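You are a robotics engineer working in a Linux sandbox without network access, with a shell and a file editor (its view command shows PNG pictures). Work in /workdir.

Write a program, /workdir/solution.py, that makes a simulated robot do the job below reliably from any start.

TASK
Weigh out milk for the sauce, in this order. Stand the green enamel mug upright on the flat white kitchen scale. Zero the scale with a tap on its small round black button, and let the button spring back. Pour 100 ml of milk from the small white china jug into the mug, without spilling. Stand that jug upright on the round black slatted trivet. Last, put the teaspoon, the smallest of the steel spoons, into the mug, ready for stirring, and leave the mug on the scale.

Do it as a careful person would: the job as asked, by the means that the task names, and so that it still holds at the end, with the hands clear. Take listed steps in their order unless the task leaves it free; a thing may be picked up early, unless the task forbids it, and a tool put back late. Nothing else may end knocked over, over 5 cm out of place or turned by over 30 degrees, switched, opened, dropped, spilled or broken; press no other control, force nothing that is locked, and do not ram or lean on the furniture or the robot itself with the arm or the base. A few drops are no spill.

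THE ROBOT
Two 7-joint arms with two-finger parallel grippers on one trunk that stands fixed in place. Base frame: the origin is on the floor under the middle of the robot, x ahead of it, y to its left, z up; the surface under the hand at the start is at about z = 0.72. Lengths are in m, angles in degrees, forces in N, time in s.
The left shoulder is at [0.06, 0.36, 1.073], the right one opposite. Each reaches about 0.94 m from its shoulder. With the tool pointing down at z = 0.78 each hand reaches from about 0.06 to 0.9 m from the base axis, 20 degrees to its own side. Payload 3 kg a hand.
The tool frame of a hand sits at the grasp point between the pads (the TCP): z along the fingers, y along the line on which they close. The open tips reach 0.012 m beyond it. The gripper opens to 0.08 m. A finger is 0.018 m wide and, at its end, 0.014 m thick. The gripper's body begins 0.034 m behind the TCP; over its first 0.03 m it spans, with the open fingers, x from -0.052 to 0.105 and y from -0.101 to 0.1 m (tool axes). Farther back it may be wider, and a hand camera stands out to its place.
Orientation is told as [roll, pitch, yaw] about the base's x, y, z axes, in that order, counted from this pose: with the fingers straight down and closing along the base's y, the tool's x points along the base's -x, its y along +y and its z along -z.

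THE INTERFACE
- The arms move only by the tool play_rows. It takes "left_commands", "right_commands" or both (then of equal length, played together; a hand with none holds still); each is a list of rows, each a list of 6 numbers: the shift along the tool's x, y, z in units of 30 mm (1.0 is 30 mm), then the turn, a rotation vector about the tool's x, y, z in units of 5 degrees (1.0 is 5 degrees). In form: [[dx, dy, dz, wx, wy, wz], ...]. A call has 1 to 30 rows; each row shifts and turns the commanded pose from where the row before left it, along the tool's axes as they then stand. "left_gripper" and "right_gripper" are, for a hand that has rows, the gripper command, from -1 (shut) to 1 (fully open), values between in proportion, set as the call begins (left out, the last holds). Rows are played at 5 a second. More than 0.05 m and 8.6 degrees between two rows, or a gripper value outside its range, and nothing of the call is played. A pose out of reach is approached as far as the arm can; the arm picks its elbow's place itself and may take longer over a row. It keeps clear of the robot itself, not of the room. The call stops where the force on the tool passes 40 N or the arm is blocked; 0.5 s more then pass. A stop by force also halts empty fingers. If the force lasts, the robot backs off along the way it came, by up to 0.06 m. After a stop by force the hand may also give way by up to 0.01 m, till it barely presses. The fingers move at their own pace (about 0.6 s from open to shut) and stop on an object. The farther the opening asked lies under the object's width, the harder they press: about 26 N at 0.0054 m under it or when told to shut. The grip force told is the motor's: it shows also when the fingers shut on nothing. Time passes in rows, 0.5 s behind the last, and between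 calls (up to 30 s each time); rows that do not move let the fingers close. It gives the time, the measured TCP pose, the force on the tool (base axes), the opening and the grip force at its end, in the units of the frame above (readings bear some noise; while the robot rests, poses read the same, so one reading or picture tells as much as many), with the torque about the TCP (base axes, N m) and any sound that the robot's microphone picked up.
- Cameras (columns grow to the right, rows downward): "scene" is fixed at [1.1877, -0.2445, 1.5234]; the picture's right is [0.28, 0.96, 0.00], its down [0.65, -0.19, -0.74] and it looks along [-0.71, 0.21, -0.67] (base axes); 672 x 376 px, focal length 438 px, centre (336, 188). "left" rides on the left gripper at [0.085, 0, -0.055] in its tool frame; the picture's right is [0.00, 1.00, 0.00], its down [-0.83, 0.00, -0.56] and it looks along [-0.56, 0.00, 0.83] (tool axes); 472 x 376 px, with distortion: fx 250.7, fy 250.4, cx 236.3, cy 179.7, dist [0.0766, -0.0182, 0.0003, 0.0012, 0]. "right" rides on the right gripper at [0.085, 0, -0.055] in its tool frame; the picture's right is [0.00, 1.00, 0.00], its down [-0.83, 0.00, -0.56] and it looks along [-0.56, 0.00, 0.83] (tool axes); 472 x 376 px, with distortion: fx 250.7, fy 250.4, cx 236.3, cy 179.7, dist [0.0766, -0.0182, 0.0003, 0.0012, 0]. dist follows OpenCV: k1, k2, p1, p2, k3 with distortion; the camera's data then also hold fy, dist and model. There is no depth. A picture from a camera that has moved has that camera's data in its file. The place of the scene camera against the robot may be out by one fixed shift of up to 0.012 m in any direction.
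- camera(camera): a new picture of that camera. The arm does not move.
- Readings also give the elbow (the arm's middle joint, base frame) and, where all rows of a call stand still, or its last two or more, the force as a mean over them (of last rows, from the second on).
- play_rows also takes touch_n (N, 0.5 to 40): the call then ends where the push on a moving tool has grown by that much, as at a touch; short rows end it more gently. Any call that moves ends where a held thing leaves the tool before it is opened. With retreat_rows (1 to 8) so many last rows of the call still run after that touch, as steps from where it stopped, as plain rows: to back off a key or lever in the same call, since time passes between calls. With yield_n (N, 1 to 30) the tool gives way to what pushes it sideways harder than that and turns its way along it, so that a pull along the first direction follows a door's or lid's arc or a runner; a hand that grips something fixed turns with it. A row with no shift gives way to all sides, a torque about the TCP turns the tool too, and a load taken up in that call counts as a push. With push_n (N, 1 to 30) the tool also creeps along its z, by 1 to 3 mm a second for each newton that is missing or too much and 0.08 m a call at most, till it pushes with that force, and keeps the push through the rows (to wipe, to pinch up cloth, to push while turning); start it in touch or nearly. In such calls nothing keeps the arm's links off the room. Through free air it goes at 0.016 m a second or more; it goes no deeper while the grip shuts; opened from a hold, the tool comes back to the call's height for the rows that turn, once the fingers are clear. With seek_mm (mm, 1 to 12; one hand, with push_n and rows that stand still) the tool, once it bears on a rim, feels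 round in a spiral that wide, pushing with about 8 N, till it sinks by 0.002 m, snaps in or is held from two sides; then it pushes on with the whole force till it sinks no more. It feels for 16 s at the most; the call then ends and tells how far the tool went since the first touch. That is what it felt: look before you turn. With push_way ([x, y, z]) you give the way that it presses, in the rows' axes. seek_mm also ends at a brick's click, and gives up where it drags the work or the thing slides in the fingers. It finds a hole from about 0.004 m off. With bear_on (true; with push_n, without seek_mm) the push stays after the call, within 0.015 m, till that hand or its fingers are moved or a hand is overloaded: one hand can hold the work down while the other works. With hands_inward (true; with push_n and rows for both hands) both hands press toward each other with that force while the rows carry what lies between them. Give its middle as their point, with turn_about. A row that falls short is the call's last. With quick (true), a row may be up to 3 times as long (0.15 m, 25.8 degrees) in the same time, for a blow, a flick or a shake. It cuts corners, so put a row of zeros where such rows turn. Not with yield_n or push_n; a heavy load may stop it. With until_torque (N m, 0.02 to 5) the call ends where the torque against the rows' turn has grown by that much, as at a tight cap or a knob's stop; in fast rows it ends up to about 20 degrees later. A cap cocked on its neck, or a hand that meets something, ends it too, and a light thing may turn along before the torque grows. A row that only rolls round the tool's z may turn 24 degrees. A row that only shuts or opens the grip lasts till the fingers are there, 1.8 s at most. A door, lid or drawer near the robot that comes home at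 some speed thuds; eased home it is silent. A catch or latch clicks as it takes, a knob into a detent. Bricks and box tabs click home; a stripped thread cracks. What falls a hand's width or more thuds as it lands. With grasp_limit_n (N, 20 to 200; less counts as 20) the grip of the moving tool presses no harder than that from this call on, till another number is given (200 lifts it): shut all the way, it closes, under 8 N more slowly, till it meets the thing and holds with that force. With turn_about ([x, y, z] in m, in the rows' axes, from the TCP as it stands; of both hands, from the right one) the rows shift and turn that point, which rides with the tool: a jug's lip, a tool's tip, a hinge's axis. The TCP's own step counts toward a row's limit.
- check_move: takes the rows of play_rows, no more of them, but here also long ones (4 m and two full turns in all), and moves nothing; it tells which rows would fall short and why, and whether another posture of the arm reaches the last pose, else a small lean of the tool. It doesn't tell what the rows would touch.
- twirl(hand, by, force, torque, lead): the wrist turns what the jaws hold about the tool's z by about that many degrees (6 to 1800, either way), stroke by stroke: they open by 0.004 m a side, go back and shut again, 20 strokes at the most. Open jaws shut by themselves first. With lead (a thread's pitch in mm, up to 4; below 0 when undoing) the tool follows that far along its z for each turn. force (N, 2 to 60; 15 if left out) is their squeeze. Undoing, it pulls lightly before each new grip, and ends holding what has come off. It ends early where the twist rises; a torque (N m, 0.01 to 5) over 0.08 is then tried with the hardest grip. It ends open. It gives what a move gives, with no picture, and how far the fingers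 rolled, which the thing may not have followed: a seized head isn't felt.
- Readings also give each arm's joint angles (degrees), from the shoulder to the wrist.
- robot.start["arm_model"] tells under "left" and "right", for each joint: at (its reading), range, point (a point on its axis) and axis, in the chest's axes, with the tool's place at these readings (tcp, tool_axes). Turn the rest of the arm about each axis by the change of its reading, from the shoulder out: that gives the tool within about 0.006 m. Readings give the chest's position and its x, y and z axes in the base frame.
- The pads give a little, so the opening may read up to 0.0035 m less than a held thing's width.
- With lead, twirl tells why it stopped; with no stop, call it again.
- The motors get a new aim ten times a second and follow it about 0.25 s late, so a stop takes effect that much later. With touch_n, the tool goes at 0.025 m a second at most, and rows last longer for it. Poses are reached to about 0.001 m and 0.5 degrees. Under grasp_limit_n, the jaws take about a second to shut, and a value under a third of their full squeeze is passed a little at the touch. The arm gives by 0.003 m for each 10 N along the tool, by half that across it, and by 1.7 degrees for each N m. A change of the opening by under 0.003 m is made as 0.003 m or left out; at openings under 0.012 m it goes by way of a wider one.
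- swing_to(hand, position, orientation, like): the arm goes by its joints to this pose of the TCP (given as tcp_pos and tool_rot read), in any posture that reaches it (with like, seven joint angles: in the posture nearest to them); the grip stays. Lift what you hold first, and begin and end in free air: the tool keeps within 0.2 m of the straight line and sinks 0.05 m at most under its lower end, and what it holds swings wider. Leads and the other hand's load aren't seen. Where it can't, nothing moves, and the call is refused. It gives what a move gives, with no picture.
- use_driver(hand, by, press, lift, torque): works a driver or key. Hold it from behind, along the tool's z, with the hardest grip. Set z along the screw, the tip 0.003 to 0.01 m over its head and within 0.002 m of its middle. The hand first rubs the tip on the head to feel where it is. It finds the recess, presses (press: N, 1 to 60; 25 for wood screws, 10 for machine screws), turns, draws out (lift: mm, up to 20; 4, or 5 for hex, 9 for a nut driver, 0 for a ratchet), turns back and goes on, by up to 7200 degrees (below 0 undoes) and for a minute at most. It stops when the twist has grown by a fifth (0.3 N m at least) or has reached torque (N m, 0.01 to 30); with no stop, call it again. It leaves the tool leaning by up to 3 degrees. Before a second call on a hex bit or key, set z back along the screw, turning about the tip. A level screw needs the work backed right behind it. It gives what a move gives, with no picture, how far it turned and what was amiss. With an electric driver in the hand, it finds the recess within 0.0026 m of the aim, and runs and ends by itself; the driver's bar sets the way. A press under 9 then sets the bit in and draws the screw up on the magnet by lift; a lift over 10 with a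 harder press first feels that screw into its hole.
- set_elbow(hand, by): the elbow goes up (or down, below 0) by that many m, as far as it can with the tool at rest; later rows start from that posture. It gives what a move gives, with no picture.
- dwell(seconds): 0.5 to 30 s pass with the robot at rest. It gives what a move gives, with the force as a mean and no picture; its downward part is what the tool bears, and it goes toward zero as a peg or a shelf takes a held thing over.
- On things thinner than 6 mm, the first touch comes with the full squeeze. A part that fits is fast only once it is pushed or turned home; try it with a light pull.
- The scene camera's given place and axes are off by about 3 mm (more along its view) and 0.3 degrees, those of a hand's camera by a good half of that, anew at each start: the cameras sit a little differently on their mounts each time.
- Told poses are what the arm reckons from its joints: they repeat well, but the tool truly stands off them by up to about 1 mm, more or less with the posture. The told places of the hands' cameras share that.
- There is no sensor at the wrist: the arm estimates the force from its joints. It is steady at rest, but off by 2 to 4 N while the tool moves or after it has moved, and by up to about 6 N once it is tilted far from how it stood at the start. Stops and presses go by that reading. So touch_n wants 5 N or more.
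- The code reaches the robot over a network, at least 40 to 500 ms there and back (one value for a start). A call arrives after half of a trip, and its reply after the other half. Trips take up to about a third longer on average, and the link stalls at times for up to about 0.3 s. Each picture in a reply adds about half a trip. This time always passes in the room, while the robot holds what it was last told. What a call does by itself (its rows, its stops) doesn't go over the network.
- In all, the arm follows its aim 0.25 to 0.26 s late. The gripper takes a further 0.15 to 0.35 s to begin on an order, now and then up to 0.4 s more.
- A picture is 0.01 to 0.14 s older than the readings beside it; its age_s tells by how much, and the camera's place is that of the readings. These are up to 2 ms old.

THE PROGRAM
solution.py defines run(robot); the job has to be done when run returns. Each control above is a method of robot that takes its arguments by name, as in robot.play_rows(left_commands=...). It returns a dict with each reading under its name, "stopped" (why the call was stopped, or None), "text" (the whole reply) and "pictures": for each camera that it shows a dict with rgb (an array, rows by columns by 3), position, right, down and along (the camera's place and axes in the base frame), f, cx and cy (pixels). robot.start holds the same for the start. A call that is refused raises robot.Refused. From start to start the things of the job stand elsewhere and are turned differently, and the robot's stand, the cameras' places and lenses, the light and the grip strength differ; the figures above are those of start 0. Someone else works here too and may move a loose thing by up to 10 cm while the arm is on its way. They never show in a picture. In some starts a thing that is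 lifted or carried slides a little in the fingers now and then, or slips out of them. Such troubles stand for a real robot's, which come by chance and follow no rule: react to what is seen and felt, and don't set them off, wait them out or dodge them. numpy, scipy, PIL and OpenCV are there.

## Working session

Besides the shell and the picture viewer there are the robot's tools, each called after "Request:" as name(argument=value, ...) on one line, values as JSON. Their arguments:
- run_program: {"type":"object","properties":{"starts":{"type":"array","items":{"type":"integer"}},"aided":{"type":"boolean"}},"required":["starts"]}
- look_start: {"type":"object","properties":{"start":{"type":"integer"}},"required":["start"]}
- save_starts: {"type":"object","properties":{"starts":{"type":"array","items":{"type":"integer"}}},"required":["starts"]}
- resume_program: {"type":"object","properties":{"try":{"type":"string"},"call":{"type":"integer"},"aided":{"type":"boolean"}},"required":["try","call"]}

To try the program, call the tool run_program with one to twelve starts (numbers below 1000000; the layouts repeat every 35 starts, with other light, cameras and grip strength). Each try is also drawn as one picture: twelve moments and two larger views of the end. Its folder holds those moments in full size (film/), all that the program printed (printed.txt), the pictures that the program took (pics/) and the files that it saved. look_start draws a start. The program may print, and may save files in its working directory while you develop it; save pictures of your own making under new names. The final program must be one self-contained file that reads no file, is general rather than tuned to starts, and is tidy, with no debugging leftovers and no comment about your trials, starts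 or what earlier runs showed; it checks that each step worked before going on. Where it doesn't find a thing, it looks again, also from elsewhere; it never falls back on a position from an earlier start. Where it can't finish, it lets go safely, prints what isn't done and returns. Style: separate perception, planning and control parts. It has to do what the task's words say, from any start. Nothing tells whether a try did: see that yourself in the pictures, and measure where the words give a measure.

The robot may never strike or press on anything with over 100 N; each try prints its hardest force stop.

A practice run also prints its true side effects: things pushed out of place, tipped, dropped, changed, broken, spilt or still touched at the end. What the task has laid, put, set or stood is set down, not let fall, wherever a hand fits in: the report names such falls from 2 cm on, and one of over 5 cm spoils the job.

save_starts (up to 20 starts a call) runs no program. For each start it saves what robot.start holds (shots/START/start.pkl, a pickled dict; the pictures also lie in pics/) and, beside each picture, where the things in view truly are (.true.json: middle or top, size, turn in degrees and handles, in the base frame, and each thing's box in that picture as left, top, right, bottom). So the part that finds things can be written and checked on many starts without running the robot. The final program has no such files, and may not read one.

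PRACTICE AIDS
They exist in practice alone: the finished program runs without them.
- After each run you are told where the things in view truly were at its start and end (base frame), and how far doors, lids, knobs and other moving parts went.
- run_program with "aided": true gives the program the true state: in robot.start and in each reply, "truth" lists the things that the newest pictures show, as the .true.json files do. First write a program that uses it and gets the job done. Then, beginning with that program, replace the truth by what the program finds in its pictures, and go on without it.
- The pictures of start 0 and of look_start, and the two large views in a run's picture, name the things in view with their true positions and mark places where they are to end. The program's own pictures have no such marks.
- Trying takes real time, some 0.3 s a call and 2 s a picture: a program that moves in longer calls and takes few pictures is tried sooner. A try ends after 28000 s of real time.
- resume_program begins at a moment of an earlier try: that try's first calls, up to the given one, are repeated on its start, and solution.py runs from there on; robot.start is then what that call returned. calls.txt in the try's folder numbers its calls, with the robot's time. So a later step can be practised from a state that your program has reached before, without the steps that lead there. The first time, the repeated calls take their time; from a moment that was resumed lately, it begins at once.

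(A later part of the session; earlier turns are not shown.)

```bash
cd /workdir; cat src/c_plan.py
```

```text
# ======================================================================================
# Planning
# ======================================================================================

TRAVEL_HEIGHT = 1.0  # free moves of an empty hand begin and end this high
HOVER = 0.10  # the height over its aim from which a hand takes a close look
CLUTTER_TOP = TABLE + 0.105  # the arm's links stay above this
# Spheres (x, y, z, radius) that enclose a hand and its wrist.
HAND_SPHERES = np.array(
    [(0, y, z, 0.036) for y in (-0.085, -0.043, 0, 0.043, 0.085) for z in (0.055, 0.092)]
    + [(0.035, 0, 0.062, 0.032), (-0.087, 0, 0.06, 0.028), (-0.05, 0, 0.08, 0.016),
       (0, 0.048, 0.008, 0.024), (0, -0.048, 0.008, 0.024), (0, 0, 0.14, 0.06), (0, 0, 0.215, 0.056)])
LINK_RADII = np.array([0.06, 0.055, 0.055, 0.08, 0.065, 0.065, 0.08, 0.07])
ARM_RADII = np.r_[HAND_SPHERES[:, 3], LINK_RADII]
WRIST = len(HAND_SPHERES) - 2  # the first of the spheres behind the gripper

Option = namedtuple("Option", "cost path choice")  # a path of hand poses and what it stands for
Plan = namedtuple("Plan", "cost side path joints choice")
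# The hand's pose in the thing's frame before and after the fingers shut, and the widths that mean a hold.
Grip = namedtuple("Grip", "cost hand hold opening widths")
Goal = namedtuple("Goal", "cost poses lets_go", defaults=[True])  # the thing's poses from its arrival on


class Arm:
    """Kinematics of one arm, for many postures (rows of joint angles in radians) at once."""

    def __init__(self, model, chest, chest_axes):
        self.rest = np.radians(model["at"])
        self.low, self.high = np.radians(model["range"]).T
        self.points = np.array(model["point"]) @ chest_axes + chest
        self.spins = np.array(model["axis"]) @ chest_axes
        self.spins /= np.linalg.norm(self.spins, axis=1, keepdims=True)
        self.tcp = np.array(model["tcp"]) @ chest_axes + chest
        self.hand_axes = (np.array(model["tool_axes"]) @ chest_axes).T @ TOOL_AXES
        self.cross = np.array([np.cross(np.eye(3), spin) for spin in self.spins])
        self.shoulder = self.points[1]
        self.outward = np.sign(self.shoulder[1])

    def frames(self, joints):
        """TCP, hand axes, and each joint's point and axis."""
        turn, shift = np.tile(np.eye(3), (len(joints), 1, 1)), np.zeros((len(joints), 3))
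        points, spins = np.empty((2, len(joints), 7, 3))
        for i, cross in enumerate(self.cross):
            points[:, i], spins[:, i] = turn @ self.points[i] + shift, turn @ self.spins[i]
            angle = (joints[:, i] - self.rest[i])[:, None, None]
            turn = turn @ (np.eye(3) + np.sin(angle) * cross + (1 - np.cos(angle)) * (cross @ cross))
            shift = points[:, i] - turn @ self.points[i]
        return turn @ self.tcp + shift, turn @ self.hand_axes, points, spins

    def pose(self, posture):
        tcp, hand, *_ = self.frames(posture[None])
        return pose_from(tcp[0], hand[0])

    def solve(self, joints, poses, rounds, damping):
        """Move each posture toward its pose by the least joint motion; also give the error left."""
        target = axes(poses)
        for _ in range(rounds):
            tcp, hand, points, spins = self.frames(joints)
            twist = Rotation.from_matrix(target @ hand.transpose(0, 2, 1)).as_rotvec()
            error = np.hstack([poses[:, :3] - tcp, 0.3 * twist])
            jacobian = np.concatenate([np.cross(spins, tcp[:, None] - points), 0.3 * spins], 2)
            gram = jacobian.transpose(0, 2, 1) @ jacobian + damping ** 2 * np.eye(6)
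            step = (jacobian @ np.linalg.solve(gram, error[..., None]))[..., 0]
            step *= 0.4 / np.maximum(np.abs(step).max(1, keepdims=True), 0.4)
            joints = np.clip(joints + step, self.low, self.high)
        return joints, np.abs(error).max(1)

    def postures(self, poses):
        """Distinct postures that reach the poses, and the index of the pose that each reaches."""
        seeds = np.radians([(-swivel * 0.8, 20, swivel, 110, forearm, 40, wrist) for swivel, forearm, wrist
                            in product((0, -35, 35, -75, 75), (0, -110, 110), (-140, -45, 50))])
        owner = np.repeat(np.arange(len(poses)), len(seeds))
        joints = np.tile(seeds, (len(poses), 1))
        joints[:, 0] += self.spins[0, 2] * np.radians(bearing((poses[owner, :3] - self.shoulder).T))
        joints, error = self.solve(joints, poses[owner], 20, 0.02)
        joints, owner = joints[error < 1e-3], owner[error < 1e-3]
        keep = np.unique(np.c_[owner, np.round(joints[:, ::2] / 0.5)], axis=0, return_index=True)[1]
        return joints[keep], owner[keep]

    def spheres(self, joints):
        """Centres of the spheres that enclose hand and arm, in the order of ARM_RADII."""
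        tcp, hand, points, spins = self.frames(joints)
        elbow, wrist, across = points[:, 3], points[:, 4], 0.07 * spins[:, 5]
        links = [wrist, wrist + across, wrist - across]
        links += [wrist + share * (elbow - wrist) for share in (0.25, 0.5, 0.75, 1)]
        links.append((elbow + self.shoulder) / 2)
        return np.hstack([tcp[:, None] + HAND_SPHERES[:, :3] @ hand.transpose(0, 2, 1), np.stack(links, 1)])

    def entry(self, pose):
        """Where a path to the pose begins: high above it, at an easy distance from the shoulder."""
        distance = flat_distance(pose, self.shoulder)
        outward = (np.clip(distance, 0.38, 0.74) - distance) * heading(bearing(pose[:3] - self.shoulder))
        return at_height(pose, max(pose[2], TRAVEL_HEIGHT)) + np.r_[outward, 0, 0, 0]

    def stretch(self, poses):
        """Least distance from the shoulder to the wrist with the hand at these poses."""
        up = axes(poses)[..., 2]
        gap = self.shoulder - poses[..., :3] - 0.207 * up
        along = (gap * up).sum(-1)
        return np.hypot(along, np.linalg.norm(gap - along[..., None] * up, axis=-1) - 0.088)

    def strain(self, joints, others):
        """Cost of postures: joint limits, a straight elbow, and nearness to room and other arm."""
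        def excess(value, free, span):
            return np.maximum(0, (value - free) / span) ** 2

        centres = self.spheres(joints)
        links, elbow = centres[:, -len(LINK_RADII):], centres[:, -2]
        slack = np.degrees(np.minimum(joints - self.low, self.high - joints).min(1))
        gap = (np.linalg.norm(centres[:, 4::2, None] - others, axis=3)
               - ARM_RADII[4::2, None] - ARM_RADII).min((1, 2))
        beside = centres[:, WRIST:] - self.shoulder * [1, -1, 1]
        beside[..., 2] = np.maximum(beside[..., 2], 0)
        pillar_gap = (np.linalg.norm(beside, axis=2) - ARM_RADII[WRIST:]).min(1)  # to the other arm's base axis
        side = elbow[:, 1] * self.outward
        return (excess(-slack, -18, 5) + excess(-np.degrees(joints[:, 3]), -55, 8)
                + excess(-(links[..., 2] - LINK_RADII).min(1), -CLUTTER_TOP - 0.02, 0.007)
                + excess(-gap, -0.04, 0.012) + excess(-pillar_gap, -0.18, 0.013) + excess(side, 0.52, 0.035)
                + excess(-side - np.maximum(elbow[:, 0], 0), -0.26, 0.03)
                + 0.3 * excess(np.abs(side - abs(self.shoulder[1])), 0, 0.2)
                + excess(-elbow[:, 2], -self.shoulder[2] - 0.06, 0.04))


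def leg_steps(paths, step=0.05, turn=12.0):
    change = np.abs(np.diff(paths, axis=-2))
    steps = np.maximum(np.linalg.norm(change[..., :3], axis=-1) / step, change[..., 3:].max(-1) / turn)
    return np.maximum(1, np.ceil(steps.reshape(-1, steps.shape[-1]).max(0))).astype(int)


class Planner:
    """Chooses grips, paths and postures for the two arms."""

    MAX_STRETCH = 0.7155
    MAX_STRAIN = 9.0

    def __init__(self, start):
        chest, chest_axes = np.array(start["chest position"]), np.array(start["chest axes"])
        self.arms = {side: Arm(start["arm_model"][side], chest, chest_axes) for side in SIDES}
        self.shoulders = [arm.shoulder for arm in self.arms.values()]
        self.failures = []  # plans that came to nothing; others like them cost more
        self.parks = {side: self.rank(side, [Option(0, np.array([self.park_pose(side)] * 2), None)],
                                      np.full((len(ARM_RADII), 3), 9.0))[0] for side in SIDES}

    def park_pose(self, side):
        outward = self.arms[side].outward
        return make_pose((0.36, 0.45 * outward, 1.13), roll=-20 * outward, pitch=14)

    def parked_other(self, side):
        other = other_side(side)
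        return self.arms[other].spheres(self.parks[other].joints[:1])[0]

    def rank(self, side, options, others=None, joints=None, limit=40):
        """The options that the arm can follow, best first, each with its postures on the way.

        With joints the paths go on from that posture; otherwise the first posture is chosen too.
        """
        arm = self.arms[side]
        others = self.parked_other(side) if others is None else others
        if not options:
            return []
        paths = np.array([option.path for option in options])
        stretch = arm.stretch(paths[:, 1:]).max(1)
        costs = np.array([option.cost for option in options], float)
        for aim in (failure.path[1] for failure in self.failures if failure.side == side):
            apart = np.linalg.norm(paths[:, 1, :3] - aim[:3], axis=1) / 0.03
            costs += 4 * np.exp(-apart ** 2 - (angle_between(aim, paths[:, 1]) / 30) ** 2)
        order = np.argsort(costs + 150 * np.maximum(0, stretch - 0.70))
        order = order[stretch[order] < self.MAX_STRETCH]
        for first in range(0, min(len(order), 8 * limit), limit):
            batch = order[first:first + limit]
            if joints is None:
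                start, owner = arm.postures(paths[batch, 0])
            else:
                start, owner = np.tile(joints, (len(batch), 1)), np.arange(len(batch))
            owner, strain, tracks = self._follow(arm, start, batch[owner], paths, others, joints is None)
            plans = {}
            totals = costs[owner] + strain
            for i in np.argsort(totals):
                _, path, choice = options[owner[i]]
                plans.setdefault(owner[i], Plan(totals[i], side, path, tracks[i], choice))
            if plans:
                return list(plans.values())
        return []

    def _follow(self, arm, joints, owner, paths, others, free_start):
        """Track the paths as the robot does and keep the postures that get through."""
        if not len(owner):
            return owner, np.zeros(0), None
        worst = arm.strain(joints, others)
        allowed = np.full(len(owner), self.MAX_STRAIN) if free_start else np.maximum(self.MAX_STRAIN, worst + 2)
        tracks = joints[:, None]
        for leg, steps in enumerate(leg_steps(paths[np.unique(owner)])):
            for share in np.arange(1, steps + 1) / steps:
                poses = paths[owner, leg] * (1 - share) + paths[owner, leg + 1] * share
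                joints, error = arm.solve(joints, poses, 3, 0.005)
                worst = np.maximum(worst, arm.strain(joints, others))
                keep = (error < 0.002) & (worst < allowed)
                joints, owner, worst, allowed, tracks = (a[keep] for a in (joints, owner, worst, allowed, tracks))
                if not len(owner):
                    return owner, worst, None
            tracks = np.hstack([tracks, joints[:, None]])
        return owner, worst, tracks

    def swings(self, side, start, end, others):
        """The postures through which an arm gets to the end, directly or by a detour; none if it cannot."""
        arm = self.arms[side]
        if self._can_swing(arm, [start, end], others):
            return [end]
        shifts = [(0, 0, 0.12), (0.1, 0, 0.2), (0, 0.2 * arm.outward, 0)]
        for share, shift in product((0.5, 0.7, 0.3), shifts):
            between = start + share * (end - start)
            between = arm.solve(between[None], arm.pose(between)[None] + np.r_[shift, 0, 0, 0], 8, 0.02)[0][0]
            if self._can_swing(arm, [start, between, end], others):
                return [between, end]
        return []

    @staticmethod
    def _can_swing(arm, postures, others):
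        """Whether the straight ways between the postures stay high and clear of the other arm."""
        centres = arm.spheres(np.vstack([np.linspace(a, b, 15) for a, b in zip(postures, postures[1:])]))
        gaps = np.linalg.norm(centres[:, :, None] - others, axis=3) - ARM_RADII[:, None] - ARM_RADII
        lowest = (centres[..., 2] - ARM_RADII).min(1)
        return (gaps.min() > 0.01 and lowest.min() > min(CLUTTER_TOP + 0.08, lowest[[0, -1]].min() - 0.01)
                and (np.abs(centres[..., 1]) + ARM_RADII).max() < 0.76)

    def _carries(self, side, kind, hand, hold, goals, relief):
        """Options for carrying a thing to a goal, and for rising from there if it is let go."""
        thing = compose(hand, invert(hold))
        for goal in goals:
            ending, goal_cost = list(compose(np.array(goal.poses), hold)), goal.cost
            if goal.lets_go:
                goal_cost += crowding(relief, ending[-1])
                ending.append(self.arms[side].entry(ending[-1]))
            for cost, way in carrying_ways(kind, thing, goal.poses[0], relief):
                yield Option(goal_cost + cost, [*compose(way, hold), *ending], goal)

    def hauls(self, kind, thing, grips, goals, relief):
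        """Plans, for either arm, for taking a thing from where it lies to one of the goals."""
        plans, grasps = [], [compose(thing, grip.hand) for grip in grips]
        for side, arm in self.arms.items():
            approaches = [Option(grip.cost, np.array([arm.entry(grasp), raised(grasp, HOVER), grasp]), grip)
                          for grip, grasp in zip(grips, grasps)]
            options = []
            for approach in self.rank(side, approaches, limit=80)[:12 if kind == "mug" else 5]:
                grip = approach.choice
                carries = self._carries(side, kind, approach.path[-1], grip.hold, goals(side, grip.hold), relief)
                options += [Option(grip.cost + cost, unwrapped([*approach.path, *path]), grip)
                            for cost, path, _ in carries]
            plans += self.rank(side, options)
        return sorted(plans, key=lambda plan: plan.cost)

    def stopovers(self, onward, thing, relief):
        """Goals on the bare table from which the onward plans exist, each at the cost of those."""
        def remoteness(spot):
            return flat_distance(spot, thing) + 3 * max(flat_distance(spot, arm.shoulder) for arm in self.arms.values())

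        spots, goals = [], []
        for spot in sorted(relief.free_spots(0.085), key=remoteness):
            if len(spots) < 4 and len(goals) < 8 and all(flat_distance(spot, other) > 0.1 for other in spots):
                spots.append(spot)
                for yaw in range(0, 360, 60):
                    goals += [standing_goal(spot, yaw, plan.cost) for plan in onward(make_pose(spot, yaw=yaw))[:1]]
        return goals

    def deliver(self, side, kind, hand, hold, joints, goals, relief):
        """Plans for taking a thing that is in the hand to one of the goals."""
        options = [option._replace(path=unwrapped([hand, *option.path]))
                   for option in self._carries(side, kind, hand, hold, goals, relief)]
        return self.rank(side, options, joints=joints)

    def look(self, side, target, turns, distance, best_slant):
        """Plans for a view of the target from above."""
        toward = bearing(target - self.arms[side].shoulder)
        options = []
        for turn, slant in product(turns, (10, 25, 40, 52)):
            pose = view_pose(target, toward + turn, slant, distance)
            pose = at_height(pose, max(pose[2], CLUTTER_TOP + 0.075))
            cost = abs(turn) / 80 + abs(slant - best_slant) / 30
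            options.append(Option(cost, np.array([self.arms[side].entry(pose), pose]), None))
        return self.rank(side, options)

    def watch(self, pour, scale, mug):
        """Plans for the other hand to see the display, unhidden, and the mug all through a pour."""
        side, pourer = other_side(pour.side), self.arms[pour.side]
        tracks = pourer.spheres(pour.joints[-len(POUR_TILTS) - 1:])
        blockers = np.vstack([tracks.reshape(-1, 3), to_world(mug, [(0, 0, 0.02), (0, 0, 0.06), (0.055, 0, 0.045)])])
        radii = np.r_[np.tile(ARM_RADII, len(tracks)), 0.047, 0.049, 0.027]
        display = to_world(scale, SCALE_DISPLAY)
        corners = to_world(scale, SCALE_DISPLAY + np.array(list(product((-1, 1), (-1, 1), (0,)))) * [*DISPLAY_HALF, 0])
        options = []
        for around, slant, distance in product(range(0, 360, 15), (20, 30, 40, 50, 58), (0.17, 0.21, 0.25, 0.30)):
            back = heading(around) * np.sin(np.radians(slant)) + UP * np.cos(np.radians(slant))
            rays = (display + distance * back - corners)[:, None]
            offsets = blockers - corners[:, None]
            nearest = np.clip((offsets * rays).sum(2) / (rays ** 2).sum(2), 0, 1)[..., None] * rays
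            view_gap = (np.linalg.norm(offsets - nearest, axis=2) - radii).min()
            if view_gap < 0.004:
                continue
            for spin, aside in product(range(0, 360, 45), (0, 20)):
                pose = view_pose(display, around + 180, slant, distance, spin, aside)
                mug_cut = out_of_picture(pose, mug[:3] + 0.02 * UP)
                centres = to_world(pose, HAND_SPHERES[:, :3])
                gap = (np.linalg.norm(centres[:, None] - blockers, axis=2) - radii - HAND_SPHERES[:, 3:]).min()
                lowest = (centres[:, 2] - HAND_SPHERES[:, 3]).min()
                if gap > 0.03 and lowest > CLUTTER_TOP and tilt_of(pose) < 72 and mug_cut < 0.25:
                    away = pose + np.r_[0.07 * heading(bearing(pose[:3] - mug[:3])) + 0.07 * UP, 0, 0, 0]
                    cost = (12 * distance / np.cos(np.radians(slant)) + 40 * max(0, 0.06 - gap)
                            + 60 * max(0, 0.015 - view_gap) + tilt_of(pose) / 60 + 4 * mug_cut)
                    options.append(Option(cost, np.array([self.arms[side].entry(away), away, pose]), None))
        arm = self.arms[side]
        return [plan for plan in self.rank(side, options, tracks[0])
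                if (np.linalg.norm(arm.spheres(plan.joints[-1:])[0][:, None] - blockers, axis=2)
                    - radii - ARM_RADII[:, None]).min() > 0.02]

    def tap(self, side, scale, relief):
        """Plans for pressing the scale's button with the shut fingertips."""
        button = to_world(scale, SCALE_BUTTON)
        toward = bearing(button - self.arms[side].shoulder)
        options = []
        for yaw, pitch, roll in product(range(-180, 180, 10), (-14, 0, 14, 28), (-18, -11, 0, 11, 18)):
            pose = make_pose((0, 0, 0), roll, pitch, yaw)
            tip = np.array([0.006 * np.sign(pitch), -0.008 * np.sign(roll), -FINGER_REACH])
            pose[:3] = button - axes(pose) @ tip
            gap = relief.gap(to_world(raised(pose, -0.003), HAND_BODY))
            cost = (abs(wrap(yaw - toward)) / 120 + abs(pitch) / 20 + abs(roll) / 20
                    + 150 * max(0, 0.012 - gap) + 400 * max(0, -gap))
            options.append(Option(cost, np.array([self.arms[side].entry(pose), pose]), None))
        return self.rank(side, options)


def other_side(side):
    return SIDES[1 - SIDES.index(side)]


def view_pose(target, yaw, slant, distance, spin=0, aside=0):
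    """Hand pose whose camera sees the target along a line slanted from the vertical toward yaw.

    The camera is spun about that line, and tipped so that the target shows aside of the fingers.
    """
    line = axes(make_pose((0, 0, 0), pitch=-slant, yaw=yaw))
    hand = line @ axes(make_pose((0, 0, 0), pitch=CAMERA_SLANT - aside, yaw=spin))
    return pose_from(target + distance * line[:, 2] - hand @ CAMERA_PLACE, hand)


def out_of_picture(pose, point):
    """How far, in focal lengths, a point lies outside the middle of the picture that a hand takes."""
    down, right, back = to_world(invert(compose(pose, make_pose(CAMERA_PLACE, pitch=-CAMERA_SLANT))), point)
    return max(0, down / back - 0.5, -down / back - 0.35, abs(right / back) - 0.65)


def carrying_ways(kind, thing, arrival, relief):
    """Costs and poses of the ways that keep a thing just clear of what it passes, turning it either way round."""
    shortest = wrap(arrival[5] - thing[5])
    for turn in (shortest, shortest - 360 * np.sign(shortest)):
        if abs(turn) < 335:
            turning = np.linspace(thing, at_yaw(arrival, thing[5] + turn), Relief.ROUTE_LEGS + 1)
            lowest = (axes(turning)[:, 2] @ SOLIDS[kind].T).min(1, keepdims=True)
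            for cost, points in relief.routes(kind, tuple(thing[:3]), tuple(arrival[:3])):
                yield cost + abs(turn) / 150, np.c_[points - lowest * UP, turning[:, 3:]]


def crowding(relief, hand, opening=None):
    """Cost of a hand pose for coming near the things around it; the fingers count if their opening is given."""
    points = to_world(hand, HAND_BODY if opening is None else np.vstack([HAND_BODY, finger_points(opening)]))
    gap = relief.gap(np.maximum(points, (-1, -1, TABLE + 0.008)))
    return 100 * max(0, 0.008 - gap) + 400 * max(0, -gap)


def mug_grips(mug, relief):
    """Pinches of the mug's wall from above, away from the handle."""
    grips = []
    for around, quarter, pitch in product(range(60, 301, 30), (-90, 90), (0, -20, 20, -33, 33, -42, 42)):
        depth = np.interp(abs(pitch), (20, 42), (0.016, 0.006))
        hand = make_pose((MUG_WALL - 0.001) * heading(around) + (MUG_HEIGHT - depth) * UP, 0, pitch, around + quarter)
        cost = (pitch / 17) ** 2 + crowding(relief, compose(mug, hand), 0.04)
        grips.append(Grip(cost, hand, hand, 0.04, (0.0015, 0.009)))
    return grips


def jug_grips(jug, relief, pitches=(0,), facings=(-34, 34)):
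    """The narrowest part of the neck from above, so that the jug hangs under the grip.

    For a pour the pads close askew to the axis of the tilt, which keeps the jug from swinging between them.
    """
    hands = [make_pose((0, 0, 0.086), 0, pitch, facing) for pitch, facing in product(pitches, facings)]
    return [Grip(abs(hand[4]) / 12 + abs(hand[5]) / 180, hand, hand, FULL_OPENING, (0.057, 0.0625)) for hand in hands]


def spoon_grips(spoon, relief, places=(-0.022, -0.032), leans=(10, 20, 30, 40), skews=(0,)):
    """Pinches across the spoon where it stands off the table, with both fingertips reaching below it.

    The hand leans toward the handle's end, and never so that its camera looks along the table.
    A pinch that is askew to the handle turns the spoon into line as it shuts. A rolled hand
    touches the table lightly with its lower finger, so that it sinks as that finger comes in.
    """
    grips = []
    for x, lean, facing, roll, skew in product(places, leans, (0, 180), (0, -8, 8, -15, 15), skews):
        half, height = (np.interp(x, SPOON_PROFILE[:, 0], column) for column in SPOON_PROFILE.T[1:])
        pitch, opening = lean if facing else -lean, 0.022 + 2 * half + 0.018 * abs(np.tan(np.radians(skew)))
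        if pitch >= -10 and height > 0.0025 + opening * abs(np.sin(np.radians(roll))):
            pinch = make_pose((-FINGER_REACH * np.sin(np.radians(lean)), 0, 0), roll, pitch, facing)
            pinch[2] = (-0.001 if roll else 0.001) - to_world(pinch, finger_points(opening))[:, 2].min()
            hand, hold = (compose(make_pose((x, 0, 0), yaw=yaw), pinch) for yaw in (skew, 0))
            cost = (abs(pitch - 25) / 30 + abs(roll) / 6 + 3 * bool(skew) + 12 * half * abs(skew)
                    + 40 * abs(x - places[0]) + crowding(relief, compose(spoon, hand), opening))
            grips.append(Grip(cost, hand, hold, opening, (0.0005, 2 * half + 0.006)))
    return grips


# The grips that will do for moving a thing from one place to another.
ANY_GRIPS = {"mug": mug_grips, "jug": partial(jug_grips, pitches=(0, -18, 18), facings=(0, 180)),
             "spoon": partial(spoon_grips, places=(-0.01, -0.032, 0.012, 0.046), leans=range(-30, 31, 10),
                              skews=(0, -20, 20, -40, 40, -55, 55))}


def standing_goal(position, yaw, cost=0.0):
    return Goal(cost, [make_pose(position + 0.025 * UP, yaw=yaw), make_pose(position, yaw=yaw)])


def mug_goals(scale, shoulders):
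    """On the pan within reach of a pour, with the handle away from the button and from the jug's side."""
    place = to_world(scale, SCALE_PAN - [0.008, 0, 0])
    shoulder = min(shoulders, key=lambda point: flat_distance(point, place))
    place += np.clip(flat_distance(shoulder, place) - 0.79, 0, 0.022) * heading(bearing(shoulder - place))
    return [standing_goal(place, scale[5] + turn, abs(turn - 120) / 60) for turn in (105, 120, 135)]


def trivet_goals(trivet, shoulder):
    """In the trivet's middle, or a little toward where the arm reaches more easily."""
    aside = 0.028 * np.sign(0.55 - flat_distance(trivet, shoulder)) * heading(bearing(trivet[:3] - shoulder))
    return [standing_goal(trivet[:3] + TRIVET_HEIGHT * UP + share * aside, yaw, 2 * share)
            for yaw, share in product(range(0, 360, 30), (0, 1))]


POUR_TILTS = (22, 30, 38, 46, 56, 66, 76)
MAX_TILT = 82


def pour_pose(mug, yaw, tilt, hold):
    """The jug's pose with its lip over the mug, as low as jug and hand can go without touching."""
    pose = make_pose((0, 0, 0), pitch=tilt, yaw=yaw)
    lip = mug[:3] - np.interp(tilt, (22, 40), (0.002, 0.017)) * heading(yaw)
    pose[:3] = lip - axes(pose) @ JUG_LIP
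    points = to_world(pose, np.vstack([SOLIDS["jug"], to_world(hold, np.vstack([HAND_BODY, finger_points(0.06)]))]))
    outside = np.maximum(0, flat_distance(points.T, mug) - MUG_RIM - 0.005)
    return raised(pose, (mug[2] + MUG_HEIGHT + 0.011 - 2 * outside - points[:, 2]).max())


def pour_goals(mug, hold, shoulder):
    """Pours in the direction of the shoulder, which keeps the wrist within reach."""
    home = bearing(shoulder - mug[:3])
    goals = []
    for aside in range(-60, 61, 12):
        yaw = home + aside
        if abs(wrap(yaw + 180 - mug[5])) > 45:
            inward = np.clip(flat_distance(mug, shoulder) - 0.77, 0, 0.1) * heading(home)
            ready = make_pose(mug[:3] + inward + (MUG_HEIGHT + 0.022) * UP, yaw=yaw)
            goals.append(Goal((aside / 40) ** 2, [ready] + [pour_pose(mug, yaw, t, hold) for t in POUR_TILTS], False))
    return goals


SPOON_RELEASE = 0.018  # the opening that lets the spoon go in the mug's mouth


def spoon_goals(mug, hold, clearing):
    """Bowl down at the mug's bottom, handle slanting up over the opposite side of the rim.

    The spoon gets its slant over the clearing, from where it goes level to above the mug's mouth.
    """
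    goals = []
    hand = to_world(hold, np.vstack([HAND_BODY, finger_points(SPOON_RELEASE)]))
    for slope in (56, 62, 68, 74):
        pose = make_pose((0, 0, 0), pitch=slope)
        points = to_world(pose, SOLIDS["spoon"])
        sunk = points[points[:, 2] < points[:, 2].min() + MUG_HEIGHT]
        room = np.sqrt((MUG_WALL - 0.007) ** 2 - sunk[:, 1] ** 2)
        pose[:3] = (room - sunk[:, 0]).min(), 0, MUG_FLOOR + 0.002 - points[:, 2].min()
        height = clearing[2] - points[:, 2].min()
        around = to_world(pose, hand)
        gap = np.hypot(np.hypot(around[:, 0], around[:, 1]) - MUG_WALL, np.maximum(0, around[:, 2] - MUG_HEIGHT)).min()
        if gap > 0.0105:
            inside = (slope - 56) / 20 + 200 * max(0, 0.016 - gap)
            for yaw in range(0, 360, 20):
                rest = compose(make_pose(mug[:3], yaw=yaw), pose)
                ready, above = (at_height(make_pose(place, pitch=slope, yaw=yaw), height)
                                for place in (clearing + 0.04 * heading(yaw), rest[:3] - 0.022 * heading(yaw)))
                goals.append(Goal(inside, [ready, above, rest]))
    return sorted(goals, key=lambda goal: goal.cost)[:36]
```

```bash
cd /workdir; cp -r src dev/src_before_F; cat dev/sub.py; cat dev/t_1028.py; cat dev/t_ocr3.py; cat dev/runlib.py; cat dev/surveys.py; cat dev/x_resume.py; cat dev/lib.py | head -40
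```

```text
def sub(f, *pairs):
    s=open(f).read()
    for a,b in pairs:
        assert s.count(a)==1,(f,a,s.count(a))
        s=s.replace(a,b)
    open(f,'w').write(s)
from t_milk import *
run='045_start1028'
def raw(f):
    pic={k:(np.array(v) if isinstance(v,list) else v) for k,v in json.load(open(f[:-4]+'.json')).items()}
    pic['rgb']=cv2.imread(f)[...,::-1]; return pic
fs=[f for f in sorted(glob.glob(f'/workdir/runs/{run}/pics/*.png')) if 'scene' not in f]
off={}
for s,n in (('left','002'),('right','004')):
    f0=f'/workdir/runs/{run}/pics/000_{s}.png'
    off[s]=camera_offset(raw(f0),pview(f0)[1],raw(f'/workdir/runs/{run}/pics/{n}_{s}.png')); print(s,off[s])
views={os.path.basename(f):View(raw(f),pview(f)[1],0.08,off['left' if 'left' in f else 'right']) for f in fs if os.path.basename(f)[:3] not in('002','004')}
true=make_pose((0.440,0.354,TABLE),yaw=-84)
if __name__=='__main__':
    V=list(views.values())
    for yaw in (-174,-84,96,6):
        print(yaw,[round(float(outline_scores('mug',[v],at_yaw(true,yaw),0.002)[0]),2) for v in V])
    for b in BEACONS['mug']:
        print(likely_places('mug',b,V,TABLE,(0.58,0),(0.42,0.66))[:8].round(3))
    print(search('mug',V))
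    for n,v in views.items():
        if 'left' in n:
            s=fit('mug',[v],at_yaw(true,-174),span=(0.006,9))
            print(n,s,[ (round(float(a[0]/max(sn[0],.65)),2),round(float(sn[0]),2)) for _,a,sn in outline_votes('mug',[v],s.pose,0.002,s.pose,np.zeros((1,6)))])
    for b in BEACONS['mug']:
        P=likely_places('mug',b,V,TABLE,(0.58,0),(0.42,0.66))
        d=np.hypot(*(P[:,:2]-true[:2]).T); print('rank',np.argmin(d),d.min(),len(P))
        for p in (P[0],P[3],P[np.argmin(d)]):
            r=[contrast(v,(p+b.inside)[None],(p+b.outside)[None],b.tone) for v in V]
            print(p, round(float(sum(a[0] for a,_ in r)/(sum(s[0] for _,s in r)+0.3*len(b.inside))),2), [f'{a[0]/max(1,s[0]):.2f}/{s[0]}' for a,s in r if s[0]])
from t_milk import *
def grey_of(view,scale):
    shape=np.add(D.SHAPE,2*D.LEEWAY)
    down,right=(np.indices(shape)-(shape[:,None,None]-1)/2)*D.PIXEL
    return view.sample(view.rgb,to_world(scale,SCALE_DISPLAY+np.dstack([-down,-right,0*down]))).mean(2)
if not os.path.exists('/tmp/greys.pkl'):
    G=[]
    for d in sorted(sum([glob.glob(f'/workdir/runs/{p}*') for p in ('031','040','041','045','030')],[])):
        run=os.path.basename(d); sc=scale_of(int(run.split('start')[1]))
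        for f in pics(run):
            if np.linalg.norm(np.array(json.load(open(f[:-4]+'.json'))['position'])-to_world(sc,SCALE_DISPLAY))<0.36:
                G.append((run[:3]+run[9:]+':'+os.path.basename(f)[:3],grey_of(pview(f)[0],sc)))
    pickle.dump(G,open('/tmp/greys.pkl','wb'))
G=pickle.load(open('/tmp/greys.pkl','rb'))
def rd(grey,floor,size=15):
    ink=1-grey/np.maximum(ndimage.grey_closing(grey,13),1)
    if floor:
        depth=ndimage.uniform_filter1d(ndimage.maximum_filter1d(ink[D.LEEWAY*2:-D.LEEWAY*2].max(0),size),7)
        ink=ink/np.maximum(depth,floor*depth.max()+1e-6)
    s=(D._normalised(np.lib.stride_tricks.sliding_window_view(ink,D.SHAPE))@D.patterns.T).max(0)
    o=np.argsort(-s); return D.VALUES[o[0]],s[o[0]],s[o[0]]-s[o[1]]
base=np.array([rd(g,0) for _,g in G]); ok=base[:,1]>0.85
print(len(G),ok.sum(),'score',np.percentile(base[ok,1],[0,1,5,50]).round(3),'margin',np.percentile(base[ok,2],[0,1,5,50]).round(4))
for floor in (0.5,0.7):
    new=np.array([rd(g,floor) for _,g in G]); k=new[:,1]>0.85
    print(floor,k.sum(),'score',np.percentile(new[ok,1],[0,1,5,50]).round(3),'margin',np.percentile(new[ok,2],[0,1,5,50]).round(4))
    print([(G[i][0],int(base[i,0]),round(base[i,1],2).item(),int(new[i,0]),round(new[i,1],2).item()) for i in np.flatnonzero((ok!=k)|(ok&(base[:,0]!=new[:,0])))][:24])
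import pickle, sys, cv2, glob
from lib import load
_main=__name__=='__main__'; ns=load('abcd'); globals().update(ns)
from sheet import sheet
np.set_printoptions(precision=4,suppress=True,linewidth=220)
def metas(run):
    M=pickle.load(open(f'/workdir/runs/{run}/meta.pkl','rb'))
    files=[f for f in sorted(glob.glob(f'/workdir/runs/{run}/pics/*.png'),key=lambda f:int(f.split('/')[-1].split('_')[0])) if not f.split('/')[-1].startswith('000')]
    files=files[len(files)-len(M):]
    for m,f in zip(M,files):
        assert m['side'] in f,(m['n'],f); m['file']=f
    return {m['n']:m for m in M}
def rview(run,m):
    rgb=cv2.imread(m['file'])[...,::-1]
    return View(dict(m['pic'],rgb=rgb),m['pose'],m['width'],offset_of(run,m['side']))
import functools
@functools.cache
def offset_of(run,side):
    m=next(m for m in metas(run).values() if m['side']==side and m['width']>0.0795)
    first=glob.glob(f'/workdir/runs/{run}/pics/000_{side}.png')[0]
    return camera_offset(dict(m['pic'],rgb=cv2.imread(m['file'])[...,::-1]),m['pose'],dict(rgb=cv2.imread(first)[...,::-1]))
def label(im,t):
    im=np.ascontiguousarray(im); cv2.putText(im,str(t),(4,16),0,0.55,(0,0,255),2); return im
def warp(view,scale,res=0.0003):
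    u,v=np.meshgrid(np.arange(-0.036,0.036,res),np.arange(-0.016,0.016,res))
    return view.sample(view.rgb,to_world(scale,SCALE_DISPLAY+np.dstack([-v,-u,0*u])))[...,::-1].astype(np.uint8)
if _main:
    ims=[]
    for a in sys.argv[2:]:
        run,nums=a.split(':'); M=metas(run)
        for n in nums.split(','):
            kinds=n.lstrip('0123456789'); n=int(n[:len(n)-len(kinds)]); m=M[n]; v=rview(run,m); th=[]
            if 'h' in kinds and m['load']: th.append((m['load'][1],compose(m['pose'],invert(m['load'][3]))))
            for c,k in zip('mjsct',('mug','jug','spoon','scale','trivet')):
                if c in kinds: th.append((k,m['things'][k]))
            ims.append(label(drawn(v,th,1) if kinds else v.rgb[...,::-1].astype(np.uint8),f'{run[-7:]} {n}'))
    sheet(ims,int(sys.argv[1]),'/workdir/view/a.png')

import re
def states_from_log(run):
    out={}; cur={}
    for l in open(f'/workdir/runs/{run}/log.txt'):
        m=re.match(r'\[ *(\d+) +[\d.]+\] (play_rows|swing_to) (left|right) .*-> (\[[^\]]*\]).* q (\[[^\]]*\])',l)
        if m: cur[m[3]]=(np.array(eval(m[4])),np.radians(eval(m[5])))
        m=re.match(r'\[ *(\d+) ',l)
        if m: out[int(m[1])]=dict(cur)
    return out
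_st=pickle.load(open('/workdir/shots/0/start.pkl','rb'))
ARMS={s:Arm(_st['arm_model'][s],np.array(_st['chest position']),np.array(_st['chest axes'])) for s in SIDES}
def masked(run,m,S):
    v=rview(run,m); o=other_side(m['side']); S=S[m['n']]
    v.hide({m['load'][1]:compose(S[m['load'][0]][0],invert(m['load'][3]))} if m['load'] else {},
           zip(ARMS[o].spheres(S[o][1][None])[0],ARM_RADII) if o in S else ())
    return v

def scene_at(run,n):
    """Planner and Scene as they stood at call n (carver from the survey's pictures)."""
    M=metas(run); ks=list(M); first=next(k for k in ks if len(M[k]['things'])==5)
    sc=Scene(); sc.missing=[]
    sc.carver=Carver(first_views(run)+[rview(run,M[k]) for k in ks if 4<k<first],M[first]['things'])
    L=open(f'/workdir/runs/{run}/log.txt').read(); S=states_from_log(run)
    weighs={int(a) for a in re.findall(r'\[ *(\d+) +[\d.]+\] +SEE scale',L)}&{int(a) for a in re.findall(r'\[ *(\d+) +[\d.]+\] +READ',L)}
    for k in sorted(weighs):
        if k<n: sc.carver.add(masked(run,M[k],S),M[k]['things'])
    sc.things.update(M[min(k for k in ks if k>=n)]['things'] if n<=ks[-1] else M[ks[-1]]['things'])
    return Planner(_st),sc,M
def show_relief(r,paths=(),name='/workdir/view/a.png'):
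    im=cv2.applyColorMap(np.clip((r.heights-TABLE)*2200,0,255).astype(np.uint8),cv2.COLORMAP_VIRIDIS); im[~r.clear&(r.heights<=TABLE)]=90
    im=cv2.resize(im,None,fx=3,fy=3,interpolation=cv2.INTER_NEAREST)
    for p in paths:
        for q in p:
            i,j=Relief.cells(q); cv2.circle(im,(int(j*3),int(i*3)),3,(0,0,255),-1)
    im=np.ascontiguousarray(im[::-1,::-1])
    return im

import json
def first_views(run):
    out=[]
    for side in SIDES:
        j=json.load(open(f'/workdir/runs/{run}/pics/000_{side}.json')); rgb=cv2.imread(f'/workdir/runs/{run}/pics/000_{side}.png')[...,::-1]
        m=next(m for m in metas(run).values() if m['side']==side); pic=dict(m['pic'],rgb=rgb,**{k:np.array(j[k]) for k in ('position','right','down','along')})
        A=lambda p:np.array([p[k] for k in ('right','down','along')],float).T
        R=A(pic)@np.linalg.inv(A(m['pic'])); hand=pose_from(pic['position']+R@(m['pose'][:3]-m['pic']['position']),R@axes(m['pose']))
        out.append(View(pic,hand,0.08,offset_of(run,side)))
    return out
def survey_views(run,n=12):
    M=metas(run); return first_views(run)+[rview(run,M[k]) for k in M if 4<k<=n]
"""Survey views and true start poses of every saved try."""
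from t_milk import *
from multiprocessing import Pool
exec(open('/workdir/dev/truthlib.py').read())
def raw(f):
    pic={k:(np.array(v) if isinstance(v,list) else v) for k,v in json.load(open(f[:-4]+'.json')).items()}
    pic['rgb']=cv2.imread(f)[...,::-1]; return pic
def layout_truth(start):
    T={}
    for f in glob.glob(f'/workdir/shots/{start%35}/**/*.true.json',recursive=True):
        L=json.load(open(f)); L=L if isinstance(L,list) else L.get('things',L)
        for t in L:
            if 'centre' in t or t['name'] not in T: T[t['name']]=t
    return T
def offsets(run):
    fs=pics(run); off={}
    for s in SIDES:
        f0=f'/workdir/runs/{run}/pics/000_{s}.png'; f1=next(f for f in fs if s in os.path.basename(f))
        off[s]=camera_offset(raw(f0),pview(f0)[1],raw(f1))
    return off
def side_of(f): return 'left' if 'left' in os.path.basename(f) else 'right'
def survey(run,n=6):
    fs=[f'/workdir/runs/{run}/pics/000_{s}.png' for s in SIDES]+pics(run)[2:n]; off=offsets(run)
    return [View(raw(f),pview(f)[1],0.08,off[side_of(f)]) for f in fs]
def all_runs():
    seen={}
    for d in sorted(glob.glob('/workdir/runs/0*')):
        run=os.path.basename(d)
        if int(run[:3])<13 or len(pics(run))<6 or not os.path.exists(d+'/pics/000_left.png'): continue
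        h=[pview(f)[1] for f in pics(run)[2:6]]
        if all(abs(abs(p[1])-y)<0.02 for p,y in zip(h,(0.45,0.45,0.14,0.14))): seen[int(run.split('start')[1])]=run
    return list(seen.values())
if __name__=='__main__':
    R=all_runs(); print(len(R)); json.dump(R,open('/tmp/runs.json','w'))
    T=layout_truth(1028); print({k:true_pose(T,k) for k in TRUE_NAMES if TRUE_NAMES[k] in T})

# ---- resume in the middle of a try: only the spoon is left to do
class _Proxy:
    def __init__(self, robot):
        self._r = robot
        self.start = dict(robot.start, arm_model={'left': {'at': [2.68, -31.32, 1.16, 149.35, 0.69, 61.95, 3.35], 'range': [[-164.0, 164.0], [-99.0, 99.0], [-164.0, 164.0], [6.0, 174.0], [-164.0, 164.0], [-33.0, 179.0], [-209.0, 119.0]], 'point': [[0.06, 0.36, 0.0], [0.06, 0.36, 0.0], [-0.1041, 0.3677, 0.27], [-0.0338, 0.3627, 0.3128], [0.3432, 0.3396, 0.2051], [0.3432, 0.3396, 0.2051], [0.4311, 0.3345, 0.0981]], 'axis': [[0.0, 0.0, -1.0], [0.0468, 0.9989, 0.0], [0.5192, -0.0243, -0.8543], [0.0641, 0.9979, 0.0106], [-0.8811, 0.0516, 0.4701], [0.0585, 0.9983, 0.0], [-0.0001, 0.0, 1.0]], 'slides': [False, False, False, False, False, False, False], 'tcp': [0.4311, 0.3345, -0.0019], 'tool_axes': [[-1.0, 0.0001, -0.0001], [0.0001, 1.0, 0.0], [0.0001, 0.0, -1.0]]}, 'right': {'at': [17.77, 0.87, 7.65, 108.97, -0.12, 70.15, 25.47], 'range': [[-164.0, 164.0], [-99.0, 99.0], [-164.0, 164.0], [6.0, 174.0], [-164.0, 164.0], [-33.0, 179.0], [-209.0, 119.0]], 'point': [[0.06, -0.36, 0.0], [0.06, -0.36, 0.0], [0.0646, -0.3585, 0.316], [0.1391, -0.3231, 0.3147], [0.4906, -0.156, 0.2621], [0.4906, -0.156, 0.2621], [0.5701, -0.1182, 0.1551]], 'axis': [[0.0, 0.0, 1.0], [-0.3051, 0.9523, 0.0], [0.0144, 0.0046, 0.9999], [-0.4292, 0.9032, 0.002], [0.8494, 0.4043, -0.3392], [-0.4298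, 0.9029, 0.0001], [0.0003, 0.0002, -1.0]], 'slides': [False, False, False, False, False, False, False], 'tcp': [0.5701, -0.1181, 0.0551], 'tool_axes': [[-1.0, 0.0003, -0.0003], [0.0003, 1.0, 0.0002], [0.0003, 0.0002, -1.0]]}})
        self.start["pictures"] = {s: robot.camera(camera=s)["pictures"][s] for s in SIDES}
    def __getattr__(self, name):
        return getattr(self._r, name)
_runr = run
_initr = Job.__init__
def _initr2(self, robot):
    _initr(self, robot)
    for k in list(self.steps)[:4]:
        del self.steps[k]
    self.milk = 103
Job.__init__ = _initr2
def run(robot):
    _runr(_Proxy(robot))
"""Load the program's parts into one namespace, plus helpers that use the truth."""
import glob, sys, numpy as np
sys.path.insert(0,'/workdir/dev')
def load(parts='abcd'):
    ns={'__name__':'prog'}
    for f in sorted(glob.glob('/workdir/src/*.py')):
        if f.split('/')[-1][0] in parts: exec(compile(open(f).read(),f,'exec'),ns)
    exec(compile(open('/workdir/dev/truthlib.py').read(),'truthlib','exec'),ns)
    return ns
```

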